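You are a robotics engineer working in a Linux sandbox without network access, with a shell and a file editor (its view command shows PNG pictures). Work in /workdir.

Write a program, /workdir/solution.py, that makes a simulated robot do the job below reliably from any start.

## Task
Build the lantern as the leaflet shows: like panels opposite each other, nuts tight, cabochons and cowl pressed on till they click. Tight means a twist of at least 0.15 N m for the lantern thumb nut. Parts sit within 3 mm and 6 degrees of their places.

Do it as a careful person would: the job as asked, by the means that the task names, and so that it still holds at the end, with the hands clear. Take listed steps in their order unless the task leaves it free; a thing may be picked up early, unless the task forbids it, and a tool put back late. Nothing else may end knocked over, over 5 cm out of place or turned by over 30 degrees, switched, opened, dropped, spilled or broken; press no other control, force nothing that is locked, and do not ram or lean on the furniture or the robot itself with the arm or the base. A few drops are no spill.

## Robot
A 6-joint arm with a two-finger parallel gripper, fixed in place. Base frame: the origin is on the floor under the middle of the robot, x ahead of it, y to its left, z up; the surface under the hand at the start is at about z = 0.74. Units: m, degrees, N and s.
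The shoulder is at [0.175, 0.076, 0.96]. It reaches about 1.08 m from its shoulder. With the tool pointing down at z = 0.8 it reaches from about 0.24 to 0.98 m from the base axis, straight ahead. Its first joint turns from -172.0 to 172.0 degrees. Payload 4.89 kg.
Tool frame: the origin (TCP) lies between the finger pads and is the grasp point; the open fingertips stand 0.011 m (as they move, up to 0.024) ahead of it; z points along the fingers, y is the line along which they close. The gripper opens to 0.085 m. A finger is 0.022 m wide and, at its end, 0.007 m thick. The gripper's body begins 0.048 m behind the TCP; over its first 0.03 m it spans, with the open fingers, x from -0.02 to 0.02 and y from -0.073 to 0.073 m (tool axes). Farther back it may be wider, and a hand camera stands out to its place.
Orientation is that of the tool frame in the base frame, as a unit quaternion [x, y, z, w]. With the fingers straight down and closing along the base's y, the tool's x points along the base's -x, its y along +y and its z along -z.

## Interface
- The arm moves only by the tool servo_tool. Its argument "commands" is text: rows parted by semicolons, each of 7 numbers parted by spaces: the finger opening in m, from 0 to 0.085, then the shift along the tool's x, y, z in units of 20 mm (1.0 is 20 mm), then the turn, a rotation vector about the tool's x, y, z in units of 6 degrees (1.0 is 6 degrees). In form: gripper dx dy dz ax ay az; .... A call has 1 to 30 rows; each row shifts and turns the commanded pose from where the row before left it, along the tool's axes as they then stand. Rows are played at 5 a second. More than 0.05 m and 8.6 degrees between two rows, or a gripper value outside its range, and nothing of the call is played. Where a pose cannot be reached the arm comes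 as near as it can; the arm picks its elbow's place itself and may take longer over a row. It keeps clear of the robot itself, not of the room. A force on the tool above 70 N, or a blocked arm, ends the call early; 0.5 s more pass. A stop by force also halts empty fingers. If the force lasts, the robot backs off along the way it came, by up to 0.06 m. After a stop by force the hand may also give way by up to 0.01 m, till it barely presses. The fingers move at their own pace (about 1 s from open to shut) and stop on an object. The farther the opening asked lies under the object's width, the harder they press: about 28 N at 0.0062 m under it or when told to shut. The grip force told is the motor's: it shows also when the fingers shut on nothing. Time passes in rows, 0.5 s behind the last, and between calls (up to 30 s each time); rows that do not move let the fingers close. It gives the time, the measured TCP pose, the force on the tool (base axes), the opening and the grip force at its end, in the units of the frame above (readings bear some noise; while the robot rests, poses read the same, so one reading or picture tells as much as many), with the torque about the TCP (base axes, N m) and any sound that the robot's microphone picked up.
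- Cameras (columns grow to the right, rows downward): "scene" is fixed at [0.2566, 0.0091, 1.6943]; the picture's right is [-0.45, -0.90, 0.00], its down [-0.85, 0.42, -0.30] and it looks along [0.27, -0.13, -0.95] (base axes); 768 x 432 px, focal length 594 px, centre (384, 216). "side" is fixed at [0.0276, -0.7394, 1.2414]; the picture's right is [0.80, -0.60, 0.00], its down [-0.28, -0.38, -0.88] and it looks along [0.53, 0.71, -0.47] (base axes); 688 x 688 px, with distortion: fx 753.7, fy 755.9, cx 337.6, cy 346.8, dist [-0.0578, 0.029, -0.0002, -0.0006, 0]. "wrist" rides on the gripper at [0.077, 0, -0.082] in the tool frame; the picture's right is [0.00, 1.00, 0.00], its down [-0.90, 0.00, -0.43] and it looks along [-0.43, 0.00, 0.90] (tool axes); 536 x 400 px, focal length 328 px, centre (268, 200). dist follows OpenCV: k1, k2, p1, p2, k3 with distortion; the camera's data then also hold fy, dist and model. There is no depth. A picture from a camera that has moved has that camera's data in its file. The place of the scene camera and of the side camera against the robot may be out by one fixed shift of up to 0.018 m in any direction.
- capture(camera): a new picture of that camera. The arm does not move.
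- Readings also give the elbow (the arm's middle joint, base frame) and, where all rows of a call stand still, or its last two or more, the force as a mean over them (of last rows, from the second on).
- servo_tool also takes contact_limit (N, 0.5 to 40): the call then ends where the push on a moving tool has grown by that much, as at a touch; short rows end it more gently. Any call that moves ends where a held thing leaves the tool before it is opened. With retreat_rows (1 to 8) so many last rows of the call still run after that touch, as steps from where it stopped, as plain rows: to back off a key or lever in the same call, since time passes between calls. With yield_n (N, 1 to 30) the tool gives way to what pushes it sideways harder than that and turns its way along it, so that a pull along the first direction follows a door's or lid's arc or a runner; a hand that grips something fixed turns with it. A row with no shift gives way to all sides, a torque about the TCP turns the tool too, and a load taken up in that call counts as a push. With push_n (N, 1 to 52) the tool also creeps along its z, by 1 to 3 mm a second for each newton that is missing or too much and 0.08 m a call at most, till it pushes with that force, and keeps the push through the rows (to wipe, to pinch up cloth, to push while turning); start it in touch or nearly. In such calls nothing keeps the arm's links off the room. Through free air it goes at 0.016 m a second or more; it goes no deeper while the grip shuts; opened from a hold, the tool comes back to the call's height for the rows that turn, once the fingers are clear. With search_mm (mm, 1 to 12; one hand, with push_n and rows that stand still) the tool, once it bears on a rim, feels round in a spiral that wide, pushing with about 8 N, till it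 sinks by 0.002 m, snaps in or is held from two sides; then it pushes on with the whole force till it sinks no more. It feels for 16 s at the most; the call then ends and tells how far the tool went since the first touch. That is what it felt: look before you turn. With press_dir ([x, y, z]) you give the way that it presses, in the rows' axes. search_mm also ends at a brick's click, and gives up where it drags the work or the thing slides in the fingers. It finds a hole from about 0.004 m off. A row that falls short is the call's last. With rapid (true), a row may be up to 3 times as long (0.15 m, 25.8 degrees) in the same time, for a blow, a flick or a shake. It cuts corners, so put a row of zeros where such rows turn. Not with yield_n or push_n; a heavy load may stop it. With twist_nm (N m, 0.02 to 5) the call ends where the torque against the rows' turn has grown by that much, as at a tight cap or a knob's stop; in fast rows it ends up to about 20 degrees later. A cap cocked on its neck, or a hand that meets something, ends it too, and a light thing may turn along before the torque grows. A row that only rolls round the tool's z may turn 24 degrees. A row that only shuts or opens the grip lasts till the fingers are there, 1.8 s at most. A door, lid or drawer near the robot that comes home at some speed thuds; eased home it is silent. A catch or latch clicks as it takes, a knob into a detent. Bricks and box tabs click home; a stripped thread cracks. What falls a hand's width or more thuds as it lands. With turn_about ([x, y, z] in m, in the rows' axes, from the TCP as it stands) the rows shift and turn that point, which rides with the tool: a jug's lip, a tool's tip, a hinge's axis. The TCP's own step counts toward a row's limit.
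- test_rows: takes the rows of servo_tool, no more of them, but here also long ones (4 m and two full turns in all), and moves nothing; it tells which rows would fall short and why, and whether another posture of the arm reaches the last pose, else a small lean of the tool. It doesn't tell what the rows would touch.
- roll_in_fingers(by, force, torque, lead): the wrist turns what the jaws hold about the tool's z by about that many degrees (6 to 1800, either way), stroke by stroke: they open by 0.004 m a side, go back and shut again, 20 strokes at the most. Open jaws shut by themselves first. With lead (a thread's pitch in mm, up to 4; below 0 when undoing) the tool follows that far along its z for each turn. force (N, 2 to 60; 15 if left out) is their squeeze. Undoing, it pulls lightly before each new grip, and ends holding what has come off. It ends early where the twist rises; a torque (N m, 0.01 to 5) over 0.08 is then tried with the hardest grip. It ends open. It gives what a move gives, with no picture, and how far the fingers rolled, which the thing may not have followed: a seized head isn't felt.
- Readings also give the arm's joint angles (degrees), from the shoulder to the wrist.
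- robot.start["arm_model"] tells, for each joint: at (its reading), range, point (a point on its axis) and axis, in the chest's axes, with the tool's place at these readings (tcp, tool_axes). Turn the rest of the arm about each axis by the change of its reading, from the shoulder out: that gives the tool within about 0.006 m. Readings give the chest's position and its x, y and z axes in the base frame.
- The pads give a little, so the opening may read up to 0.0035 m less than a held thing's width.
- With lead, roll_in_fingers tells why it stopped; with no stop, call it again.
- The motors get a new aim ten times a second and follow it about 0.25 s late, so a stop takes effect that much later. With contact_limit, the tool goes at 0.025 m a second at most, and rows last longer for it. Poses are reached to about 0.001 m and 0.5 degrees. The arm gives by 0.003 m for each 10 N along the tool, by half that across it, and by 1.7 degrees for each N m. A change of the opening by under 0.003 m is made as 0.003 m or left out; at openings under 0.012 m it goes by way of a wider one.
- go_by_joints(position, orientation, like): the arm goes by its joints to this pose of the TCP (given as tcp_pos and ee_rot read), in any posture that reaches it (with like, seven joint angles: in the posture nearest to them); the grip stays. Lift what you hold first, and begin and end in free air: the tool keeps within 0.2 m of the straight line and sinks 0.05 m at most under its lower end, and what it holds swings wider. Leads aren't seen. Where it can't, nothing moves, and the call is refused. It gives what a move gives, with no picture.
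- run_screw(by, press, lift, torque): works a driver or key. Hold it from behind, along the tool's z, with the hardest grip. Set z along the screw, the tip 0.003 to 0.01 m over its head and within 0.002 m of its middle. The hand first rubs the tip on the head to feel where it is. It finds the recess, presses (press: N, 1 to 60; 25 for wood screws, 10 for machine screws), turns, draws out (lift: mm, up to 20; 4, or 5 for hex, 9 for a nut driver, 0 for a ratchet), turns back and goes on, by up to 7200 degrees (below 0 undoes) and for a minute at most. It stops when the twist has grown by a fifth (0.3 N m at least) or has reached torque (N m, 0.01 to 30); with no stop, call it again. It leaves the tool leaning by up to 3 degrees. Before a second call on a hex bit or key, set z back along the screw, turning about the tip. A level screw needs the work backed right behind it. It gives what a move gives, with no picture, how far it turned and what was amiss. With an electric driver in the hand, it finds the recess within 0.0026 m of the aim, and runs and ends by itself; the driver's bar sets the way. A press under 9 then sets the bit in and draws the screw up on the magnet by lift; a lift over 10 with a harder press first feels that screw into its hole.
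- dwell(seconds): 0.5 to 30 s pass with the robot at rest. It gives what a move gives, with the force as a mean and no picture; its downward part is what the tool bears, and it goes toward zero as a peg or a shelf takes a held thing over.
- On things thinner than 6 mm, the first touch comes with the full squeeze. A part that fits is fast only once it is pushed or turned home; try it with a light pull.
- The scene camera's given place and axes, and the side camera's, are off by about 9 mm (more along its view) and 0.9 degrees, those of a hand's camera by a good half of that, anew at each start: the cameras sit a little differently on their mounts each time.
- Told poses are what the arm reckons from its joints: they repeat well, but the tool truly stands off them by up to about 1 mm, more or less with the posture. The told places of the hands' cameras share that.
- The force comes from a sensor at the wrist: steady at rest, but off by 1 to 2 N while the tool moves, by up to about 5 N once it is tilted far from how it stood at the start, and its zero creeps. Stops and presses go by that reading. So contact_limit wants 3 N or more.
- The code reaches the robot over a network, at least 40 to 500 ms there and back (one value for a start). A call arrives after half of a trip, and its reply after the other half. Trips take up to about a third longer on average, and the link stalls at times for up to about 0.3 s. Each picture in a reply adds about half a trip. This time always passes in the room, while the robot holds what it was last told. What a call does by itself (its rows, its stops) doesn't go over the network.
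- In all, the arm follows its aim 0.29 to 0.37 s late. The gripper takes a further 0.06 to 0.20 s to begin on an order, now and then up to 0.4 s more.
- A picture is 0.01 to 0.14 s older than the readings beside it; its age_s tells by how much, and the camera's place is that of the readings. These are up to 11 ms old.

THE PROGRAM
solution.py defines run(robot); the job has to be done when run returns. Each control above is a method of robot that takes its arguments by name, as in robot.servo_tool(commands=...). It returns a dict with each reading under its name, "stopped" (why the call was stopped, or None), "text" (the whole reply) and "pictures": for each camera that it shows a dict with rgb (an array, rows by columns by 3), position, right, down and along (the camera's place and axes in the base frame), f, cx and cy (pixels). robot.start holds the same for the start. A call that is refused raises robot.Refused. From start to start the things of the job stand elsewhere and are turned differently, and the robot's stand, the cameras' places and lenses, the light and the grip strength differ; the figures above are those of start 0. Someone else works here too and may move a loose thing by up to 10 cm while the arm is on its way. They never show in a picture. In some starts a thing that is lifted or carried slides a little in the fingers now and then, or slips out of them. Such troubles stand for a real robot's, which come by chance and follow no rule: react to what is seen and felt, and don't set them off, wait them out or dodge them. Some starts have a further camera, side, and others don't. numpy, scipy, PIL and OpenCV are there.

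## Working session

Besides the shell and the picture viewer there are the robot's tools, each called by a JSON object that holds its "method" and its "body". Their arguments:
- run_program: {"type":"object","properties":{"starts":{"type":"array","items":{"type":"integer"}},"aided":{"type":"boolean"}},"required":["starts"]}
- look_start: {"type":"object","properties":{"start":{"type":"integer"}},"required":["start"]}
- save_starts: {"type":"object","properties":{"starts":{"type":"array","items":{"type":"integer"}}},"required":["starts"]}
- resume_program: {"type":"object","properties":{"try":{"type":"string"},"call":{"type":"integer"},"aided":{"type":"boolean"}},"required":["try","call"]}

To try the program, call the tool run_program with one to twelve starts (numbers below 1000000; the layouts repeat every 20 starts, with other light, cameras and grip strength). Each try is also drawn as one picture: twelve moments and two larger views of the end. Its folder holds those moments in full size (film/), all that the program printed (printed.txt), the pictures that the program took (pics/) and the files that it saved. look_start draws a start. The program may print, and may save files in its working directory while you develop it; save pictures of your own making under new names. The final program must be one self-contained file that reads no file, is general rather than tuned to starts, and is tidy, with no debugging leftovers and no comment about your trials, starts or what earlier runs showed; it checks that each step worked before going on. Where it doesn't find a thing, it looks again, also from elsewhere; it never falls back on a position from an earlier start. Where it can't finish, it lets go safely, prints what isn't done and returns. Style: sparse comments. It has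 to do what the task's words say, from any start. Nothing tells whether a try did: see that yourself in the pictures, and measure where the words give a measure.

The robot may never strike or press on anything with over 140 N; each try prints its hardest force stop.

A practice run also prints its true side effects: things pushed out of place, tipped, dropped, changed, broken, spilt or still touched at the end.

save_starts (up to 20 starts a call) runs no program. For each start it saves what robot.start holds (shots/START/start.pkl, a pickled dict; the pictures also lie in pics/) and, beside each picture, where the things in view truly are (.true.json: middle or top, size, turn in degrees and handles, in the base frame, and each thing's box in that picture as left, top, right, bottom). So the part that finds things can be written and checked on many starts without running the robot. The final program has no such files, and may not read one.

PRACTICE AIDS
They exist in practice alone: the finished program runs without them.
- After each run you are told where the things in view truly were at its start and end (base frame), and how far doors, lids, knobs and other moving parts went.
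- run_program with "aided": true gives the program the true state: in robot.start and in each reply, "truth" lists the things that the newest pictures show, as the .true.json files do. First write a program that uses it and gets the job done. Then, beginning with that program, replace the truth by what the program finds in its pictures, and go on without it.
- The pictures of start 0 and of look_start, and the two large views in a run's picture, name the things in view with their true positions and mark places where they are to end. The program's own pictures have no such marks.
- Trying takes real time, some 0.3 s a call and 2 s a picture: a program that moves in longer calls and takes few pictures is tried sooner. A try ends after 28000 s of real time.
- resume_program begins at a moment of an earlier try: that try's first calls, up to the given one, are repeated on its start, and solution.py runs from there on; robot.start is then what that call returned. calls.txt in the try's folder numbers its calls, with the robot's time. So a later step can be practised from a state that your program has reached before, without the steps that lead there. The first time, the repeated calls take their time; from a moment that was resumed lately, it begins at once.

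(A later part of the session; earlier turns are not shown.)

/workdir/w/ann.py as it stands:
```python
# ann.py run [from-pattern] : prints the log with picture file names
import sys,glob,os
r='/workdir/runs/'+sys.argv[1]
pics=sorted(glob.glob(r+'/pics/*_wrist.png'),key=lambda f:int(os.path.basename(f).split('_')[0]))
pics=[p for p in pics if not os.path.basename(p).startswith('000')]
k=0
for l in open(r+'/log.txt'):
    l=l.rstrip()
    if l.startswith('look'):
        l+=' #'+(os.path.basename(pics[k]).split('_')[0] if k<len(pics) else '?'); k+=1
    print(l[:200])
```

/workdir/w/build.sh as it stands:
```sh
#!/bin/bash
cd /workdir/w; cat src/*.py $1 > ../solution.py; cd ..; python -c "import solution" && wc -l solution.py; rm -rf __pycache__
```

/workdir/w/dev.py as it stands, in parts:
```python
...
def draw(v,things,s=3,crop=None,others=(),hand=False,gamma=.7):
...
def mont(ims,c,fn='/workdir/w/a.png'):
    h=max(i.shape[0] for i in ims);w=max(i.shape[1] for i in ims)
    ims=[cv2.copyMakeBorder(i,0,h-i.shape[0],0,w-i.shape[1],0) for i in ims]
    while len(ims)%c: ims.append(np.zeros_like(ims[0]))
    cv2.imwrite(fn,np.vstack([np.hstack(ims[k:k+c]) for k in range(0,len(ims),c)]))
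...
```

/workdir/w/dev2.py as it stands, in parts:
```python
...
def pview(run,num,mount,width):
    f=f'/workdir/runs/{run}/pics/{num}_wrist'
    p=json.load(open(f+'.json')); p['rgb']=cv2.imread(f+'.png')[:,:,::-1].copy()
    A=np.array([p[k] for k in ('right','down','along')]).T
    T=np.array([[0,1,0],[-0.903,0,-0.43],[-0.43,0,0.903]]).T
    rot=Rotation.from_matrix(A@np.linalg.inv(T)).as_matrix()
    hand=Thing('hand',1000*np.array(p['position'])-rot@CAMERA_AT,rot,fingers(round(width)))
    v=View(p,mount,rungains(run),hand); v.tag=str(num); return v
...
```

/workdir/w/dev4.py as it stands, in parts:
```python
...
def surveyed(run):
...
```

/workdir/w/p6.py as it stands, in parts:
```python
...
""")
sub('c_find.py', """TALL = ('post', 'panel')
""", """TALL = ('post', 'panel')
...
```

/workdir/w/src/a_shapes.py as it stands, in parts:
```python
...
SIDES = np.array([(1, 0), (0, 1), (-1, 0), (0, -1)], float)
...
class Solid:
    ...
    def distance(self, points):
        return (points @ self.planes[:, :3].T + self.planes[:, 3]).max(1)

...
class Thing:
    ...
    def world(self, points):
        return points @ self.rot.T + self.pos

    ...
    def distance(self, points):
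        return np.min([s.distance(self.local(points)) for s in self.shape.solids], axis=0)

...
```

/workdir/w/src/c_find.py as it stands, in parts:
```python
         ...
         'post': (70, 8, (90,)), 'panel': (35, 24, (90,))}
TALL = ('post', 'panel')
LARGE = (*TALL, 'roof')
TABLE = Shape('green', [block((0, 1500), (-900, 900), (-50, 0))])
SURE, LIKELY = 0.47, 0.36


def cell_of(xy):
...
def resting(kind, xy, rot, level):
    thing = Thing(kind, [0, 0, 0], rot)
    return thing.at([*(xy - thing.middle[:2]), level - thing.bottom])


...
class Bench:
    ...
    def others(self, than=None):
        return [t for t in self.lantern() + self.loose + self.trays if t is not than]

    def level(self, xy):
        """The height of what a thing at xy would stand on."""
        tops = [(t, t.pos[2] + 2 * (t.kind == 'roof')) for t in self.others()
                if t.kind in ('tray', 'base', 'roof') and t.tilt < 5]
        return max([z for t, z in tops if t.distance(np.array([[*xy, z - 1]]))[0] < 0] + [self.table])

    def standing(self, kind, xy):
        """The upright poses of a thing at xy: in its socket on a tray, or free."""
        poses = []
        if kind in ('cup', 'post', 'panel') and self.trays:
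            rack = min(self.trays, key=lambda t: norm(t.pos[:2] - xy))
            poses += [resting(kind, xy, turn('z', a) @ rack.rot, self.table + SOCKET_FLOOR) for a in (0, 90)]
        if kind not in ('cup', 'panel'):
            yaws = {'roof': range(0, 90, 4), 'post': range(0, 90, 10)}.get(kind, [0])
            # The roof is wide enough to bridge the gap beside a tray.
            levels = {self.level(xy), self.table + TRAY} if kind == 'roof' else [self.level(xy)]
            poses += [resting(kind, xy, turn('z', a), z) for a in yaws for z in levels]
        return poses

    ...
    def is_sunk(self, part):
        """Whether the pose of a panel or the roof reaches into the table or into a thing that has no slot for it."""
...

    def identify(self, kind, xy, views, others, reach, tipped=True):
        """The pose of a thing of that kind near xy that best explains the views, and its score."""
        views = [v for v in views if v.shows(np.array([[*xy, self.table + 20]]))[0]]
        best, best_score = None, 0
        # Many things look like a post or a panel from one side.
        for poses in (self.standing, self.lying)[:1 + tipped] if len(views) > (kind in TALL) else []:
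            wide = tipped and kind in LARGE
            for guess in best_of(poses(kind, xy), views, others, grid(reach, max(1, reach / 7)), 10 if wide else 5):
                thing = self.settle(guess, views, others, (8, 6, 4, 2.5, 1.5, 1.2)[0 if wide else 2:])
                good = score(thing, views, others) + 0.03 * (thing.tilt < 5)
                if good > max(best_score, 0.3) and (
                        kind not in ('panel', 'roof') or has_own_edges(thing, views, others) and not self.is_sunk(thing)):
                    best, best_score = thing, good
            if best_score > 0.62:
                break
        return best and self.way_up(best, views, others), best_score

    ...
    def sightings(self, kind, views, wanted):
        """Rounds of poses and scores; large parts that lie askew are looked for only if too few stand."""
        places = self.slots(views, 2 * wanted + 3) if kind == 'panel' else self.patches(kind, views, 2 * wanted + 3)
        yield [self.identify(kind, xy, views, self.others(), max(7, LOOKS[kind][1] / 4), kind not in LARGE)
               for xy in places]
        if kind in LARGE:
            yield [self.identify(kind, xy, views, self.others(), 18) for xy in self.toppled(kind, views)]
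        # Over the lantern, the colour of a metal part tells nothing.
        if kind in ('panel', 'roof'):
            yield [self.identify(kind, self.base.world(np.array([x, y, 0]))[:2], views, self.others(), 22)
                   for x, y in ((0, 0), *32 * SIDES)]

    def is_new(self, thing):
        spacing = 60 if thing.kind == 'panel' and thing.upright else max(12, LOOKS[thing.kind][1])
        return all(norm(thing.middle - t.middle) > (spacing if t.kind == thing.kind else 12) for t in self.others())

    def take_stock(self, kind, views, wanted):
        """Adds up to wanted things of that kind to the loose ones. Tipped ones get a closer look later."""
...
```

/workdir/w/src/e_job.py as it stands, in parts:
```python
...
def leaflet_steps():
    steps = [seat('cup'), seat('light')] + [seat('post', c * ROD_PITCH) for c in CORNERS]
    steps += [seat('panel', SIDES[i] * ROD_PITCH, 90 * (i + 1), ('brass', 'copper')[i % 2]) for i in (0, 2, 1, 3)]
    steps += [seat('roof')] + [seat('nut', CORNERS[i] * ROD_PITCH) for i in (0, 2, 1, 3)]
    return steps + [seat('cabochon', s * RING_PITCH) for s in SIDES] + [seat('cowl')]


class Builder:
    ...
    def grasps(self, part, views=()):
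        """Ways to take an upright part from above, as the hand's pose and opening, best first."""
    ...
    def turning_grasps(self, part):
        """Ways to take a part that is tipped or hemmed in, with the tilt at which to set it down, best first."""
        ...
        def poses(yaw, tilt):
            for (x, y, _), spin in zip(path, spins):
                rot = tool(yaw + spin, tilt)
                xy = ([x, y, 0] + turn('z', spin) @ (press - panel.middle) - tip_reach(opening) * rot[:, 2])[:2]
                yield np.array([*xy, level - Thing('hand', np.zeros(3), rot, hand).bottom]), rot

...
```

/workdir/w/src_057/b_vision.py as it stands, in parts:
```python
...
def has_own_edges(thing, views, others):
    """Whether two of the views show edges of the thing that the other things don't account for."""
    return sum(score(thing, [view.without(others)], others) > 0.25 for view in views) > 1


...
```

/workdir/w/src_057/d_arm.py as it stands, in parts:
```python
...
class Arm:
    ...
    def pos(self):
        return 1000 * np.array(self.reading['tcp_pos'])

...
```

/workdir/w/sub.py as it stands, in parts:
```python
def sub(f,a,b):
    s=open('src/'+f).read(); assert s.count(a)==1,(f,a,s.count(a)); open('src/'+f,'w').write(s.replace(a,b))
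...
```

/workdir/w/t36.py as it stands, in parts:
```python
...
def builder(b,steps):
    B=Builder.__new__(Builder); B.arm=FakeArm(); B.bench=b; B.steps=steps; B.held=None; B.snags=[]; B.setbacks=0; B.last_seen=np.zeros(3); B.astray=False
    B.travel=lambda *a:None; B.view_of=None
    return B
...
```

View /workdir/w/m0.png

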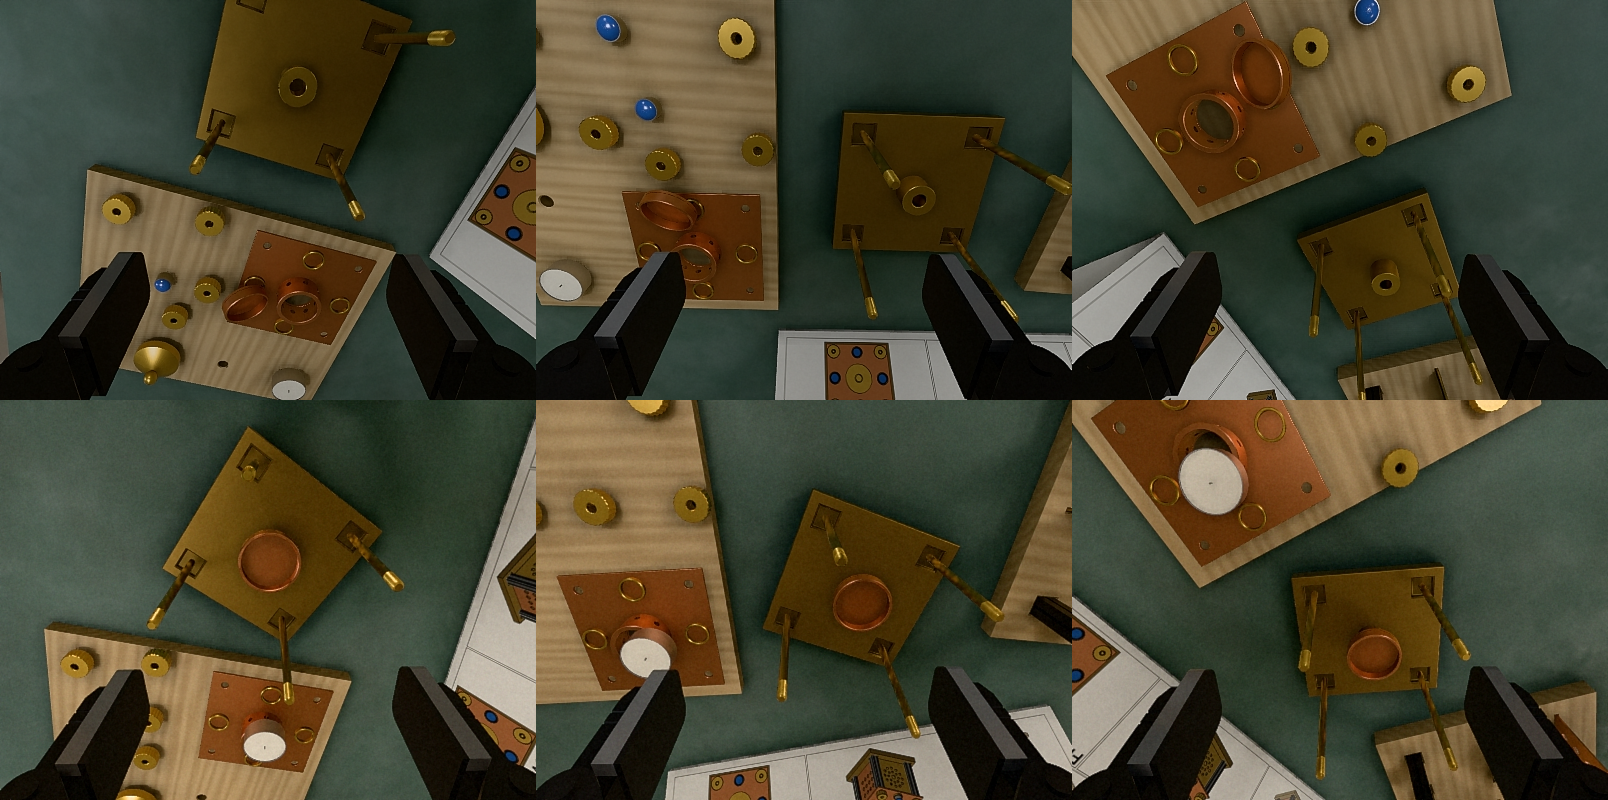

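```bash
cd /workdir/w; cp -r src src_059; cat dev4.py | head -40; sed -n '/^def scan/,/^def refine/p' src/b_vision.py; sed -n '/def upright/,/^$/p' src/a_shapes.py; cat sub.py
```

```text
exec(open('/workdir/w/dev2.py').read())
import io,contextlib
os.makedirs('/workdir/w/cache',exist_ok=True)
def surveyed(run):
    mount,base=runmount(run); b=Bench(); b.base=base; b.table=base.pos[2]-14
    fn=f'/workdir/w/cache/{run}.pkl'
    if not os.path.exists(fn):
        vs=[pview(run,n,mount,w) for n,w in looks(run)[:12]]
        b.scenery=find_leaflet(vs,b.table); b.map_table(vs); steps=leaflet_steps()
        with contextlib.redirect_stdout(io.StringIO()):
            for kind in ('roof', 'post', 'panel', 'cowl', 'cup', 'light', 'nut', 'cabochon'):
                b.take_stock(kind,vs,sum(s.kind==kind for s in steps))
        P=lambda ts:[(t.kind,t.pos,t.rot,t.shape.colour,t.shape.corners,t.metal) for t in ts]
        pickle.dump(dict(loose=P(b.loose),trays=P(b.trays),scenery=P(b.scenery),room=b.elbow_room),open(fn,'wb'))
    s=pickle.load(open(fn,'rb'))
    b.loose=[]
    for k,p,r,c,co,m in s['loose']: t=Thing(k,p,r); t.metal=m; b.loose.append(t)
    b.trays=[Thing(k,p,r,Shape(c,[Solid(co)])) for k,p,r,c,co,m in s['trays']]
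    b.scenery=[Thing(k,p,r,Shape(c,[Solid(co)])) for k,p,r,c,co,m in s['scenery']]
    b.elbow_room=s['room']
    return mount,b
def state_at(run,num):
    """bench (without fallen things) at picture num, and the remaining steps"""
    mount,b=surveyed(run); steps=leaflet_steps(); last=None; k=-1; metal=None
    for l in runlog(run):
        if l.startswith('=='):
            if k>=0:
                i=next((i for i,s in enumerate(steps) if s.kind==steps[0].kind and s.metal==metal),0); b.fitted.append(steps.pop(i))
            k+=1
        if l.startswith('  confirm'):
            kind=l.split()[1]; p=nums(l)[:3]
            c=[t for t in b.loose if t.kind==kind and norm(t.pos-p)<20]
            last=c[0] if c else None
        if l.startswith('  held') and last in b.loose: b.loose.remove(last); metal=last.metal
        if l.startswith('  lantern') and nums(l)[-1]>.36: n=nums(l); b.base=Thing('base',n[:3],turn('z',n[3]))
        if l.startswith('  front'): n=nums(l.replace('float64','')); b.front=tuple(n[:2])
        if l.startswith('look') and int(l.split('#')[1])>=num: break
    return mount,b,steps
def views_of(run,mount,numbers):
    w=dict(looks(run)); return [pview(run,n,mount,w[str(n)]) for n in numbers]
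def scan(thing, views, others, shifts):
    """Scores the thing at each of the shifts: its edges' agreement, its share of the right colour, the points used."""
    edges, colour, count, inside_count = np.zeros(len(shifts)), np.zeros(len(shifts)), 0, 0
    for view in views:
        points, _, normals = view.edges_of(thing, others)
        stride = 1 + len(points) * len(shifts) // 150000
        if len(points):
            edges += stride * view.agreement(view.project(points[::stride] + shifts[:, None]), normals[::stride]).sum(1)
            count += len(points)
        inside = thing.world(thing.shape.inside)
        inside = inside[view.shows(inside, others)]
        if len(inside):
            colour += sample(view.colours[thing.shape.colour], view.project(inside + shifts[:, None]),
                             cv2.INTER_NEAREST).sum(1)
            inside_count += len(inside)
    return edges / (count + 10), colour / (inside_count + 1), count


def merit(edges, colour):
    return edges * np.minimum(1, 0.2 + 1.1 * colour)


def score(thing, views, others):
    edges, colour, _ = scan(thing, views, others, np.zeros((1, 3)))
    return merit(edges, colour)[0]


def has_own_edges(thing, views, others):
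    """Whether two of the views show edges of the thing that the other things don't account for."""
    return sum(score(thing, [view.without(others)], others) > 0.25 for view in views) > 1


def grid(reach, step):
    a = np.arange(-round(reach / step), round(reach / step) + 1) * step
    shifts = np.stack(np.meshgrid(a, a, [0.0]), -1).reshape(-1, 3)
    return shifts[norm(shifts) <= reach + 1e-6]


def best_of(guesses, views, others, shifts, keep=1):
    """The best few of the guesses, each at its best shift."""
    ranked = []
    for guess in guesses:
        merits = merit(*scan(guess, views, others, shifts)[:2])
        ranked.append((merits.max(), guess.at(guess.pos + shifts[merits.argmax()])))
    return [thing for _, thing in sorted(ranked, key=lambda r: -r[0])[:keep]]


def calibrate(base, views):
    """Fits the camera's mount to views of the base from several sides. Returns the base's pose."""
    mount, marks, sightings = views[0].mount, base.shape.corners[::5], []
    for view in views:
        if view.shows(base.world(marks)).mean() > 0.7:
            guesses = [base.at(base.pos, turn('z', a) @ base.rot) for a in (-1.5, 0, 1.5)]
            guess = best_of(guesses, [view], [], grid(36, 1.5))[0]
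            seen = refine(guess, [view], [], [3, 3, 10, 1, 1, 1], (8, 6, 4, 2.5, 1.5))
            if score(seen, [view], []) > 0.3:
                sightings.append((view, view.project(seen.world(marks))))

    def misses(x):
        points = base.at(base.pos + x[:3], turn('z', x[3]) @ base.rot).world(marks)
        errors = [(view.project(points, x[4:]) - uv).ravel() for view, uv in sightings]
        return np.concatenate(errors + [x[4:7] / 2, x[7:] * 4])

    x = least_squares(misses, np.r_[0, 0, 0, 0, mount], loss='soft_l1').x
    mount[:] = x[4:]
    base = base.at(base.pos + x[:3], turn('z', x[3]) @ base.rot)
    return refine(base, views, [], [2, 2, 2, 0, 0, 1], (2.5, 1.5, 1.2, 1.2, 1.2), mount)


    def upright(self):
        return self.tilt < (3 if self.kind == 'roof' else 8) and (self.kind != 'panel' or abs(self.rot[2, 0]) < 0.05)

def sub(f,a,b):
    s=open('src/'+f).read(); assert s.count(a)==1,(f,a,s.count(a)); open('src/'+f,'w').write(s.replace(a,b))
def between(f,a,b,new):
    s=open('src/'+f).read(); i=s.index(a); j=s.index(b,i); open('src/'+f,'w').write(s[:i]+new+s[j:])
```

```bash
cd /workdir/w; cat > p7.py <<'EOF'
exec(open('sub.py').read())
sub('c_find.py','''        tops = [(t, t.pos[2] + 2 * (t.kind == 'roof')) for t in self.others()
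                if t.kind in ('tray', 'base', 'roof') and t.tilt < 5]
''','''        tops = [(t, t.pos[2] + z) for t in self.others() if t.tilt < 5 for z in LEDGES.get(t.kind, ())]
''')
sub('c_find.py','''        return max([z for t, z in tops if t.distance(np.array([[*xy, z - 1]]))[0] < 0] + [self.table])''',
'''        return max([z for t, z in tops if t.distance(np.array([[*xy, z - 1]]))[0] < 0] + [self.table])''')
sub('c_find.py','''TALL = ('post', 'panel')
''','''LEDGES = {'tray': (0,), 'base': (0,), 'roof': (2, 22.7)}  # the heights on a thing at which another can lie
TALL = ('post', 'panel')
''')
sub('c_find.py','''        if kind not in ('cup', 'panel'):
            yaws =''','''        if kind == 'cup':
            poses.append(resting(kind, xy, np.eye(3), self.level(xy) - PEG))
        elif kind != 'panel':
            yaws =''')
sub('c_find.py','''SURE, LIKELY = 0.47, 0.36
''','''SURE, LIKELY = 0.47, 0.36
PEG = 10  # the length of the cup's peg
''')
sub('c_find.py','''                if good > max(best_score, 0.3) and (
                        kind not in ('panel', 'roof') or has_own_edges(thing, views, others) and not self.is_sunk(thing)):
                    best, best_score = thing, good
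''','''                if good > max(best_score, 0.3) and self.is_credible(thing, views, others):
                    best, best_score = thing, good
''')
sub('c_find.py','''    def identify(self,''','''    def is_credible(self, part, views, others):
        """Rules out the look-alikes that the lantern and the roof offer for a copper or flat part."""
        if part.kind in ('panel', 'roof') and self.is_sunk(part):
            return False
        return part.kind not in ('panel', 'roof', 'cup') or has_own_edges(part, views, others)

    def identify(self,''')
sub('c_find.py','''                   for x, y in ((0, 0), *32 * SIDES)]
''','''                   for x, y in ((0, 0), *32 * SIDES)]
        # The cup and the tea light are carried over the loose roof and may have fallen on to it.
        for roof in [t for t in self.loose if t.kind == 'roof' and kind in ('cup', 'light')]:
            yield [self.identify(kind, roof.world(np.array([x, y, 0]))[:2], views, self.others(), 18)
                   for x, y in product(range(-52, 53, 26), repeat=2)]
''')
EOF
python p7.py
cat > t50.py <<'EOF'
exec(open('/workdir/w/t36.py').read().split("if __name__=='__main__':\n  mount")[0])
ims=[]
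for run,kind,ns in (('059_start83','cup',('051','054','056')),('059_start89','light',('077','080','082'))):
    mount,b=surveyed(run); st=leaflet_steps(); k=kind=='light'
    b.fitted=st[:k]; b.loose=[t for t in b.loose if t.kind not in ('cup',kind)]
    vs=[pview(run,n,mount,85) for n in ns]; t0=time.time(); n=len(b.loose)
    b.take_stock(kind,vs,1); print(time.time()-t0)
    if len(b.loose)>n:
        p=b.loose[-1]; print(p.middle,p.tilt); B=builder(b,st[k:])
        print('grasps',p.upright and len(B.grasps(p)), len(list(islice(B.turning_grasps(p),5))))
        ims+=[draw(v,[p],s=1,others=b.others(p)) for v in vs]
mont(ims,3,'/workdir/w/m0.png')
EOF
export OMP_NUM_THREADS=1 OPENBLAS_NUM_THREADS=1; python t50.py
```

```text
  found cup [ 630.91 -440.83  759.09] 29 0.68 True
30.939180612564087
[ 635.38 -442.29  767.69] 28.691388650330758
  turning 29 -18.16 29 0 [ 0.  0. 10.] 44
  turning 29 -18.16 27 0 [ 0.  0. 10.] 44
  turning 29 -18.16 0 0 [ 0.  0. 10.] 44
  turning 29 -3.16 0 0 [ 0.  0. 10.] 45
  turning 29 -18.16 -9 -9 [ 0.  0. 10.] 44
grasps False 5
  found light [ 582.26 -241.91  777.31] 0 0.9 True
14.692116498947144
[ 582.26 -241.91  785.11] 0.0
  turning 0 0.0 0 0 [0. 0. 5.] 37
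  turning 0 -15.0 0 0 [0. 0. 5.] 38
  turning 0 15.0 0 0 [0. 0. 5.] 38
  turning 0 -30.0 0 0 [0. 0. 5.] 38
  turning 0 30.0 0 0 [0. 0. 5.] 38
grasps 40 5
```

```bash
cd /workdir/w; sed -e "s/quota = dict(.*/quota = dict(cup=2, light=2, post=2, cowl=3, nut=2)/" -e "s/>= 11:/>= 30:/" x_drop2.py > x_drop3.py; ./build.sh x_drop3.py
```

```text
2136 solution.py
```

{"method": "run_program", "body": {"starts": [83,89,90,91,92,93]}}

```text
start 83: the program ran to its end; ended at 1187 s after 411 calls; force stops 0; side effects: none; picture: runs/060_start83/film.png
truly, at the start (base frame, m): lantern base middle [0.624, -0.242, 0.796], turned 88.0 degrees; grooved post middle [0.714, 0.08, 0.788], turned -95.0 degrees; grooved post middle [0.709, 0.026, 0.788], turned -95.0 degrees; grooved post middle [0.704, -0.028, 0.788], turned -95.0 degrees; grooved post middle [0.699, -0.082, 0.788], turned -95.0 degrees; brass lantern panel middle [0.562, 0.07, 0.785], turned -95.0 degrees; brass lantern panel middle [0.622, -0.05, 0.785], turned -95.0 degrees; copper lantern panel middle [0.552, -0.044, 0.785], turned -95.0 degrees; copper lantern panel middle [0.632, 0.063, 0.785], turned -95.0 degrees; candle cup middle [0.638, -0.554, 0.754], turned -91.0 degrees; tea light middle [0.716, -0.555, 0.762], turned -91.0 degrees; lantern roof middle [0.686, -0.429, 0.765], turned -91.0 degrees; lantern thumb nut middle [0.587, -0.368, 0.761], turned 33.0 degrees; resin cabochon middle [0.505, -0.461, 0.762], turned -9.0 degrees; lantern thumb nut middle [0.6, -0.443, 0.761], turned -178.0 degrees; resin cabochon middle [0.558, -0.447, 0.762], turned -126.0 degrees
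truly, at the end (base frame, m): lantern base middle [0.624, -0.242, 0.796], turned 88.0 degrees; grooved post middle [0.578, -0.285, 0.794], turned -92.0 degrees; grooved post middle [0.581, -0.196, 0.794], turned -92.0 degrees; grooved post middle [0.668, -0.288, 0.794], turned 88.0 degrees; grooved post middle [0.659, -0.057, 0.766], turned 155.0 degrees; brass lantern panel middle [0.562, 0.07, 0.785], turned -95.0 degrees; brass lantern panel middle [0.621, -0.05, 0.785], turned -95.0 degrees; copper lantern panel middle [0.552, -0.044, 0.785], turned -95.0 degrees; copper lantern panel middle [0.632, 0.063, 0.785], turned -95.0 degrees; candle cup middle [0.624, -0.242, 0.776], turned -97.0 degrees; tea light middle [0.624, -0.242, 0.786], turned -101.0 degrees; lantern roof middle [0.686, -0.429, 0.765], turned -91.0 degrees; lantern thumb nut middle [0.587, -0.368, 0.761], turned 33.0 degrees; resin cabochon middle [0.505, -0.461, 0.762], turned -9.0 degrees; lantern thumb nut middle [0.6, -0.443, 0.761], turned -178.0 degrees; resin cabochon middle [0.558, -0.447, 0.762], turned -126.0 degrees
Trying again: dropped on purpose
Trying again: dropped on purpose
Trying again: dropped on purpose
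Trying again: dropped on purpose
Trying again: dropped on purpose
Trying again: dropped on purpose
Trying again: stopped in row 7: the held thing left the tool
Trying again: there is no room to take the post
Trying again: there is no room to take the post
Trying again: there is no room to take the post
Trying again: there is no room to take the post
Trying again: there is no room to take the post
Trying again: there is no room to take the post
Trying again: there is no room to take the post
Trying again: there is no room to take the post
Trying again: there is no room to take the post
Trying again: there is no room to take the post
Trying again: there is no room to take the post
Trying again: there is no room to take the post
Stopped: the post could not be fitted
left 15 drops 6

start 89: the program ran to its end; ended at 906 s after 335 calls; force stops 0; side effects: none; picture: runs/060_start89/film.png
truly, at the start (base frame, m): lantern base middle [0.543, -0.076, 0.796], turned -111.0 degrees; grooved post middle [0.579, 0.243, 0.788], turned -97.0 degrees; grooved post middle [0.572, 0.19, 0.788], turned -97.0 degrees; grooved post middle [0.565, 0.136, 0.788], turned -97.0 degrees; grooved post middle [0.559, 0.082, 0.788], turned -97.0 degrees; brass lantern panel middle [0.427, 0.238, 0.785], turned -97.0 degrees; brass lantern panel middle [0.483, 0.116, 0.785], turned -97.0 degrees; copper lantern panel middle [0.413, 0.125, 0.785], turned -97.0 degrees; copper lantern panel middle [0.497, 0.229, 0.785], turned -97.0 degrees; candle cup middle [0.542, -0.383, 0.754], turned -87.0 degrees; tea light middle [0.61, -0.364, 0.762], turned -32.0 degrees; lantern roof middle [0.582, -0.255, 0.765], turned -87.0 degrees; lantern thumb nut middle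 [0.472, -0.197, 0.761], turned -151.0 degrees; resin cabochon middle [0.441, -0.336, 0.762], turned 81.0 degrees; lantern thumb nut middle [0.473, -0.266, 0.761], turned -87.0 degrees; resin cabochon middle [0.409, -0.313, 0.762], turned -87.0 degrees
truly, at the end (base frame, m): lantern base middle [0.543, -0.076, 0.796], turned -111.0 degrees; grooved post middle [0.57, -0.133, 0.794], turned -110.0 degrees; grooved post middle [0.486, -0.102, 0.794], turned -111.0 degrees; grooved post middle [0.517, -0.017, 0.794], turned -111.0 degrees; grooved post middle [0.496, 0.039, 0.748], turned -97.0 degrees; brass lantern panel middle [0.427, 0.238, 0.785], turned -97.0 degrees; brass lantern panel middle [0.483, 0.116, 0.785], turned -97.0 degrees; copper lantern panel middle [0.413, 0.125, 0.785], turned -97.0 degrees; copper lantern panel middle [0.497, 0.229, 0.785], turned -97.0 degrees; candle cup middle [0.543, -0.076, 0.776], turned -97.0 degrees; tea light middle [0.542, -0.076, 0.786], turned 172.0 degrees; lantern roof middle [0.582, -0.255, 0.765], turned -87.0 degrees; lantern thumb nut middle [0.472, -0.197, 0.761], turned -151.0 degrees; resin cabochon middle [0.441, -0.336, 0.762], turned 81.0 degrees; lantern thumb nut middle [0.473, -0.266, 0.761], turned -87.0 degrees; resin cabochon middle [0.409, -0.313, 0.762], turned -87.0 degrees
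Trying again: dropped on purpose
Trying again: dropped on purpose
Trying again: dropped on purpose
Trying again: dropped on purpose
Trying again: dropped on purpose
Trying again: dropped on purpose
Trying again: there is no room to take the post
Trying again: there is no room to take the post
Trying again: there is no room to take the post
Trying again: there is no room to take the post
Trying again: there is no room to take the post
Trying again: there is no room to take the post
Trying again: there is no room to take the post
Trying again: there is no room to take the post
Trying again: there is no room to take the post
Trying again: there is no room to take the post
Trying again: there is no room to take the post
Trying again: there is no room to take the post
Stopped: the post could not be fitted
left 15 drops 6

start 90: the program ran to its end; ended at 2290 s after 833 calls; force stops 0; side effects: tl cowl was dropped, not set down; tl cup was dropped, not set down; picture: runs/060_start90/film.png
truly, at the start (base frame, m): lantern base middle [0.588, -0.176, 0.796], turned -142.0 degrees; grooved post middle [0.604, 0.146, 0.788], turned -95.0 degrees; grooved post middle [0.599, 0.093, 0.788], turned -95.0 degrees; grooved post middle [0.594, 0.039, 0.788], turned -95.0 degrees; grooved post middle [0.589, -0.015, 0.788], turned -95.0 degrees; brass lantern panel middle [0.453, 0.136, 0.785], turned -95.0 degrees; brass lantern panel middle [0.512, 0.016, 0.785], turned -95.0 degrees; copper lantern panel middle [0.443, 0.023, 0.785], turned -95.0 degrees; copper lantern panel middle [0.523, 0.13, 0.785], turned -95.0 degrees; candle cup middle [0.542, -0.488, 0.754], turned -90.0 degrees; tea light middle [0.62, -0.461, 0.762], turned -27.0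 degrees; lantern roof middle [0.588, -0.362, 0.765], turned -90.0 degrees; lantern thumb nut middle [0.478, -0.314, 0.761], turned -90.0 degrees; resin cabochon middle [0.444, -0.438, 0.762], turned 103.0 degrees; lantern thumb nut middle [0.488, -0.378, 0.761], turned -72.0 degrees; resin cabochon middle [0.412, -0.412, 0.762], turned -90.0 degrees
truly, at the end (base frame, m): lantern base middle [0.588, -0.176, 0.796], turned -141.0 degrees; grooved post middle [0.651, -0.183, 0.794], turned -51.0 degrees; grooved post middle [0.581, -0.239, 0.794], turned -52.0 degrees; grooved post middle [0.525, -0.169, 0.794], turned -51.0 degrees; grooved post middle [0.595, -0.112, 0.794], turned -140.0 degrees; brass lantern panel middle [0.553, -0.204, 0.795], turned 129.0 degrees; brass lantern panel middle [0.623, -0.147, 0.795], turned -51.0 degrees; copper lantern panel middle [0.56, -0.141, 0.795], turned -141.0 degrees; copper lantern panel middle [0.617, -0.211, 0.795], turned -141.0 degrees; candle cup middle [0.588, -0.175, 0.776], turned -100.0 degrees; tea light middle [0.588, -0.176, 0.786], turned -97.0 degrees; lantern roof middle [0.589, -0.176, 0.849], turned -142.0 degrees; lantern thumb nut middle [0.651, -0.183, 0.847], turned 102.0 degrees; resin cabochon middle [0.561, -0.141, 0.848], turned 6.0 degrees; lantern thumb nut middle [0.581, -0.239, 0.847], turned -109.0 degrees; resin cabochon middle [0.623, -0.148, 0.848], turned -96.0 degrees
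Trying again: dropped on purpose
Trying again: dropped on purpose
Trying again: the candle cup is not where it was
Trying again: the candle cup is not where it was
Trying again: dropped on purpose
Trying again: dropped on purpose
Trying again: dropped on purpose
Trying again: dropped on purpose
Trying again: dropped on purpose
Trying again: dropped on purpose
Trying again: stopped in row 7: the held thing left the tool
Trying again: dropped on purpose
Trying again: dropped on purpose
Trying again: dropped on purpose
left 0 drops 11

start 91: the program ran to its end; ended at 2059 s after 745 calls; force stops 0; side effects: none; picture: runs/060_start91/film.png
truly, at the start (base frame, m): lantern base middle [0.538, -0.128, 0.796], turned -109.0 degrees; grooved post middle [0.556, 0.196, 0.788], turned -90.0 degrees; grooved post middle [0.556, 0.142, 0.788], turned -90.0 degrees; grooved post middle [0.556, 0.088, 0.788], turned -90.0 degrees; grooved post middle [0.556, 0.034, 0.788], turned -90.0 degrees; brass lantern panel middle [0.406, 0.172, 0.785], turned -90.0 degrees; brass lantern panel middle [0.476, 0.058, 0.785], turned -90.0 degrees; copper lantern panel middle [0.406, 0.058, 0.785], turned -90.0 degrees; copper lantern panel middle [0.476, 0.172, 0.785], turned -90.0 degrees; candle cup middle [0.495, -0.44, 0.754], turned -94.0 degrees; tea light middle [0.573, -0.445, 0.762], turned -94.0 degrees; lantern roof middle [0.54, -0.296, 0.765], turned -85.0 degrees; lantern thumb nut middle [0.443, -0.262, 0.761], turned -94.0 degrees; resin cabochon middle [0.4, -0.302, 0.762], turned -18.0 degrees; lantern thumb nut middle [0.439, -0.316, 0.761], turned -94.0 degrees; resin cabochon middle [0.37, -0.355, 0.762], turned -94.0 degrees
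truly, at the end (base frame, m): lantern base middle [0.538, -0.128, 0.796], turned -109.0 degrees; grooved post middle [0.566, -0.185, 0.794], turned -109.0 degrees; grooved post middle [0.481, -0.156, 0.794], turned -109.0 degrees; grooved post middle [0.509, -0.071, 0.794], turned -109.0 degrees; grooved post middle [0.595, -0.1, 0.794], turned 161.0 degrees; brass lantern panel middle [0.524, -0.17, 0.795], turned -18.0 degrees; brass lantern panel middle [0.553, -0.085, 0.795], turned -19.0 degrees; copper lantern panel middle [0.495, -0.113, 0.795], turned -109.0 degrees; copper lantern panel middle [0.581, -0.143, 0.795], turned -109.0 degrees; candle cup middle [0.538, -0.128, 0.776], turned -99.0 degrees; tea light middle [0.538, -0.128, 0.786], turned -64.0 degrees; lantern roof middle [0.538, -0.129, 0.849], turned -109.0 degrees; lantern thumb nut middle [0.51, -0.071, 0.847], turned -134.0 degrees; resin cabochon middle [0.497, -0.115, 0.848], turned -23.0 degrees; lantern thumb nut middle [0.566, -0.185, 0.847], turned -128.0 degrees; resin cabochon middle [0.524, -0.17, 0.848], turned -8.0 degrees
Trying again: dropped on purpose
Trying again: dropped on purpose
Trying again: dropped on purpose
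Trying again: dropped on purpose
Trying again: dropped on purpose
Trying again: dropped on purpose
Trying again: dropped on purpose
Trying again: dropped on purpose
Trying again: dropped on purpose
Trying again: dropped on purpose
Trying again: dropped on purpose
left 0 drops 11

start 92: the program ran to its end; ended at 1964 s after 752 calls; force stops 0; side effects: none; picture: runs/060_start92/film.png
truly, at the start (base frame, m): lantern base middle [0.465, -0.107, 0.796], turned -84.0 degrees; grooved post middle [0.528, 0.183, 0.788], turned -96.0 degrees; grooved post middle [0.522, 0.13, 0.788], turned -96.0 degrees; grooved post middle [0.517, 0.076, 0.788], turned -96.0 degrees; grooved post middle [0.511, 0.022, 0.788], turned -96.0 degrees; brass lantern panel middle [0.376, 0.175, 0.785], turned -96.0 degrees; brass lantern panel middle [0.435, 0.054, 0.785], turned -96.0 degrees; copper lantern panel middle [0.365, 0.061, 0.785], turned -96.0 degrees; copper lantern panel middle [0.446, 0.168, 0.785], turned -96.0 degrees; candle cup middle [0.492, -0.438, 0.754], turned -90.0 degrees; tea light middle [0.57, -0.438, 0.762], turned -90.0 degrees; lantern roof middle [0.535, -0.287, 0.765], turned 39.0 degrees; lantern thumb nut middle [0.428, -0.264, 0.761], turned -90.0 degrees; resin cabochon middle [0.366, -0.302, 0.762], turned -10.0 degrees; lantern thumb nut middle [0.428, -0.318, 0.761], turned -90.0 degrees; resin cabochon middle [0.362, -0.362, 0.762], turned -90.0 degrees
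truly, at the end (base frame, m): lantern base middle [0.465, -0.107, 0.796], turned -84.0 degrees; grooved post middle [0.514, -0.147, 0.794], turned -85.0 degrees; grooved post middle [0.425, -0.156, 0.794], turned -84.0 degrees; grooved post middle [0.416, -0.066, 0.794], turned -84.0 degrees; grooved post middle [0.505, -0.057, 0.794], turned -84.0 degrees; brass lantern panel middle [0.42, -0.111, 0.795], turned -84.0 degrees; brass lantern panel middle [0.51, -0.102, 0.795], turned -84.0 degrees; copper lantern panel middle [0.46, -0.061, 0.795], turned -174.0 degrees; copper lantern panel middle [0.47, -0.151, 0.795], turned -174.0 degrees; candle cup middle [0.464, -0.107, 0.776], turned -87.0 degrees; tea light middle [0.464, -0.107, 0.786], turned -84.0 degrees; lantern roof middle [0.465, -0.107, 0.849], turned 6.0 degrees; lantern thumb nut middle [0.505, -0.057, 0.847], turned -117.0 degrees; resin cabochon middle [0.509, -0.102, 0.848], turned -4.0 degrees; lantern thumb nut middle [0.415, -0.067, 0.847], turned -117.0 degrees; resin cabochon middle [0.461, -0.063, 0.848], turned -174.0 degrees
Trying again: dropped on purpose
Trying again: dropped on purpose
Trying again: dropped on purpose
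Trying again: dropped on purpose
Trying again: dropped on purpose
Trying again: dropped on purpose
Trying again: dropped on purpose
Trying again: dropped on purpose
Trying again: dropped on purpose
Trying again: dropped on purpose
Trying again: dropped on purpose
left 0 drops 11

start 93: the program ran to its end; ended at 2034 s after 762 calls; force stops 0; side effects: none; picture: runs/060_start93/film.png
truly, at the start (base frame, m): lantern base middle [0.627, -0.269, 0.796], turned -39.0 degrees; grooved post middle [0.651, 0.045, 0.788], turned -95.0 degrees; grooved post middle [0.646, -0.009, 0.788], turned -95.0 degrees; grooved post middle [0.642, -0.063, 0.788], turned -95.0 degrees; grooved post middle [0.637, -0.117, 0.788], turned -95.0 degrees; brass lantern panel middle [0.5, 0.034, 0.785], turned -95.0 degrees; brass lantern panel middle [0.559, -0.085, 0.785], turned -95.0 degrees; copper lantern panel middle [0.49, -0.079, 0.785], turned -95.0 degrees; copper lantern panel middle [0.57, 0.028, 0.785], turned -95.0 degrees; candle cup middle [0.592, -0.595, 0.754], turned -89.0 degrees; tea light middle [0.67, -0.593, 0.762], turned -89.0 degrees; lantern roof middle [0.636, -0.468, 0.765], turned -89.0 degrees; lantern thumb nut middle [0.543, -0.417, 0.761], turned 173.0 degrees; resin cabochon middle [0.46, -0.474, 0.762], turned -89.0 degrees; lantern thumb nut middle [0.514, -0.464, 0.761], turned 54.0 degrees; resin cabochon middle [0.482, -0.508, 0.762], turned -32.0 degrees
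truly, at the end (base frame, m): lantern base middle [0.626, -0.269, 0.796], turned -39.0 degrees; grooved post middle [0.563, -0.276, 0.794], turned -129.0 degrees; grooved post middle [0.619, -0.206, 0.794], turned -129.0 degrees; grooved post middle [0.689, -0.262, 0.794], turned -128.0 degrees; grooved post middle [0.633, -0.333, 0.794], turned 141.0 degrees; brass lantern panel middle [0.597, -0.304, 0.795], turned -39.0 degrees; brass lantern panel middle [0.654, -0.234, 0.795], turned -39.0 degrees; copper lantern panel middle [0.591, -0.241, 0.795], turned -129.0 degrees; copper lantern panel middle [0.661, -0.297, 0.795], turned -129.0 degrees; candle cup middle [0.626, -0.269, 0.776], turned -127.0 degrees; tea light middle [0.626, -0.269, 0.786], turned -79.0 degrees; lantern roof middle [0.626, -0.269, 0.849], turned -39.0 degrees; lantern thumb nut middle [0.62, -0.205, 0.847], turned 152.0 degrees; resin cabochon middle [0.654, -0.235, 0.848], turned 7.0 degrees; lantern thumb nut middle [0.633, -0.332, 0.847], turned 20.0 degrees; resin cabochon middle [0.592, -0.241, 0.848], turned -27.0 degrees
Trying again: dropped on purpose
Trying again: dropped on purpose
Trying again: dropped on purpose
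Trying again: dropped on purpose
Trying again: dropped on purpose
Trying again: dropped on purpose
Trying again: the post is not where it was
Trying again: the panel is not where it was
Trying again: dropped on purpose
Trying again: dropped on purpose
Trying again: stopped in row 4: the held thing left the tool
Trying again: dropped on purpose
Trying again: dropped on purpose
Trying again: stopped in row 5: the held thing left the tool
Stopped: 'NoneType' object has no attribute 'kind'
left 1 drops 11
```

```bash
cd /workdir/w; for r in 83 89; do python ann.py 060_start$r | awk '/^== post/{buf=""} {buf=buf"\n"$0} END{print buf}' | grep -v '^  lantern' | head -46 | cut -c1-150 | tail -32; echo; done; python ann.py 060_start90 | sed -n '/^== cup/,/^== light/p' | grep -v '^look' | cut -c1-150
```

```text
SETBACK there is no room to take the post 851.6 [655.9 -65.5 892.2] 85.1
look 85.1 #370
look 85.1 #372
look 85.1 #374
  close look [660.01 -57.31 766.6 ] 89.83 [0.02 1.   0.  ] 0.84
SETBACK there is no room to take the post 879.9 [657.8 -48.4 892.1] 85.1
look 85.1 #379
look 85.1 #381
look 85.1 #383
  close look [660.02 -57.13 766.35] 89.88 [0.02 1.   0.  ] 0.86
SETBACK there is no room to take the post 908.0 [656.6 -65.6 892.4] 85.1
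look 85.1 #387
look 85.1 #389
look 85.1 #391
  close look [659.86 -57.22 766.56] 90.13 [-0.02  1.   -0.  ] 0.83
SETBACK there is no room to take the post 935.6 [657.7 -47.8 892.1] 85.1
look 85.1 #396
look 85.1 #398
look 85.1 #400
  close look [659.91 -57.04 766.46] 89.75 [0.02 1.   0.  ] 0.85
SETBACK there is no room to take the post 964.5 [655.5 -65.7 891.8] 85.1
look 85.1 #404
look 85.1 #406
look 85.1 #408
  close look [659.89 -57.18 766.28] 90.01 [ 0.02  1.   -0.  ] 0.85
SETBACK there is no room to take the post 993.4 [657.9 -48.2 892.6] 85.1
look 85.1 #413
look 85.1 #415
look 85.1 #417
  close look [660.05 -57.14 766.14] 89.99 [-0.02  1.    0.  ] 0.85
SETBACK there is no room to take the post 1022.0 [655.9 -65.6 892. ] 85.1
look 85.1 #421

look 85.3 #301
  close look [496.26  39.05 748.49] 90.08 [-0.  1. -0.] 0.41
SETBACK there is no room to take the post 602.6 [492.8  31.2 891.1] 85.3
look 85.3 #306
look 85.3 #308
look 85.3 #310
  close look [496.32  39.03 748.24] 90.1 [-0.01  1.   -0.  ] 0.42
SETBACK there is no room to take the post 633.4 [493.8  48.  891.4] 85.3
look 85.3 #314
look 85.3 #317
look 85.3 #319
  close look [496.6   39.09 747.77] 90.14 [-0.01  1.   -0.  ] 0.44
SETBACK there is no room to take the post 664.1 [492.7  31.  891. ] 85.3
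look 85.3 #323
look 85.3 #325
look 85.3 #327
  close look [496.45  39.07 748.2 ] 89.94 [-0.01  1.    0.  ] 0.43
SETBACK there is no room to take the post 695.2 [493.9  47.7 891.7] 85.3
look 85.3 #332
look 85.3 #334
look 85.3 #336
  close look [496.35  39.12 748.36] 90.05 [ 0.  1. -0.] 0.46
SETBACK there is no room to take the post 726.7 [492.3  31.1 891.3] 85.3
look 85.3 #340
look 85.3 #342
look 85.3 #345
  close look [496.52  39.15 748.15] 90.08 [ 0.  1. -0.] 0.45
SETBACK there is no room to take the post 757.3 [494.3  47.7 891.2] 85.3
look 85.3 #349
look 85.3 #351
look 85.3 #353
  close look [496.5   39.11 747.81] 90.13 [-0.01  1.   -0.  ] 0.44

== cup 41.1
  confirm cup [ 541.7  -488.54  743.83] [ 0.05 -1.66 -0.04] 0.0 0.0 0.66
  confirm cup [ 541.95 -488.52  743.77] [ 0.25  0.03 -0.06] 0.0 0.0 0.64
  at grasp [-0.45  0.42  0.3 ] [45.13  0.26] 56
  held [-0.11  0.   34.43] 42.4 34.4
DROP cup [ 561.6 -355.7  901. ] 96.2 27.6
SETBACK dropped on purpose 96.2 [ 561.6 -355.7  901. ] 27.6
  found cup [ 545.29 -469.67  743.68] 0 0.63 True
  confirm cup [ 546.9  -467.82  743.74] [1.61 1.84 0.06] 0.0 0.0 0.58
  confirm cup [ 547.93 -466.05  743.73] [ 1.04  1.78 -0.01] 0.0 0.0 0.38
  at grasp [-0.13  0.15 -0.5 ] [45.03 -0.42] 56
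  held [ 0.15  0.   33.57] 43.6 35.0
DROP cup [ 547.7 -465.9  877.5] 135.1 28.4
SETBACK dropped on purpose 135.1 [ 547.7 -465.9  877.5] 28.4
  found cup [ 546.33 -469.56  744.03] 0 0.62 True
  confirm cup [ 546.42 -467.69  744.01] [ 0.09  1.87 -0.02] 0.0 0.0 0.6
  confirm cup [ 547.96 -466.31  744.07] [1.54 1.38 0.07] 0.0 0.0 0.35
SETBACK the candle cup is not where it was 162.3 [ 547.  -468.4  795.8] 56.0
  found cup [ 550.41 -471.18  753.72] 22 0.62 True
  close look [ 547.14 -469.7   753.85] 0.0 [0. 0. 1.] 0.62
  confirm cup [ 546.22 -467.5   743.99] [-0.92  2.2  -0.06] 0.0 0.0 0.59
  confirm cup [ 547.66 -465.78  743.99] [ 1.44  1.72 -0.  ] 0.0 0.0 0.35
SETBACK the candle cup is not where it was 199.7 [ 545.9 -467.6  796. ] 56.0
  found cup [ 550.36 -471.49  754.06] 23 0.62 True
  close look [ 546.43 -467.97  762.18] 19.34 [-0.01  0.33  0.94] 0.66
  turning 19 18.1 -19 0 [-3.5  0.  10. ] 44
  turning 19 18.1 -18 0 [-3.5  0.  10. ] 44
  turning 19 33.1 -19 0 [-3.5  0.  10. ] 44
  turning 19 48.1 -19 0 [-3.5  0.  10. ] 44
  turning 19 48.1 -18 0 [-3.5  0.  10. ] 44
  at grasp [-0.73 -0.08  0.34] [ 47.82 -18.22] 52
  held [ 3.13  0.   27.71] 43.6 34.8
  hold 0.41 1.0 0.46
  lantern [ 588.   -175.97  753.91] 38.5 [ 0.22 -0.02] 0.05 0.68
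  over [-0.05 -0.28 15.07] [38.5  0. ]
  lowered 7.0 [0.47 0.36] [-0.6 -0.5  0.5] stopped in row 9: the force on the tool changed by
  hold 0.39 1.5 0.45
  pushed 8 {'search_mm': 3} [ 1.67  1.66 -5.4 ] [ 0.  -0.9  0.5]  stopped in row 8: it sank and bears again, or is held from t
  lowered 1.6 [0. 0.] [ 0.  -0.7 -0.3] stopped in row 4: the force on the tool changed by
  lantern [ 587.77 -176.12  753.91] 38.51 [-0.23 -0.15] 0.01 0.72
  in place -0.5 0.75 0.74
== light 272.2
```

```bash
cd /workdir/w; P=../runs/060_start83/pics; Q=../runs/060_start89/pics; python mm.py m0.png 1 3 $P/370_wrist.png $P/372_wrist.png $P/374_wrist.png $Q/306_wrist.png $Q/308_wrist.png $Q/310_wrist.png; sed -n '/^def fingers/,/^def clearance/p' src/a_shapes.py;  sed -n '/^def clearance/,/^$/p' src/a_shapes.py
```

```text
(no output)
```

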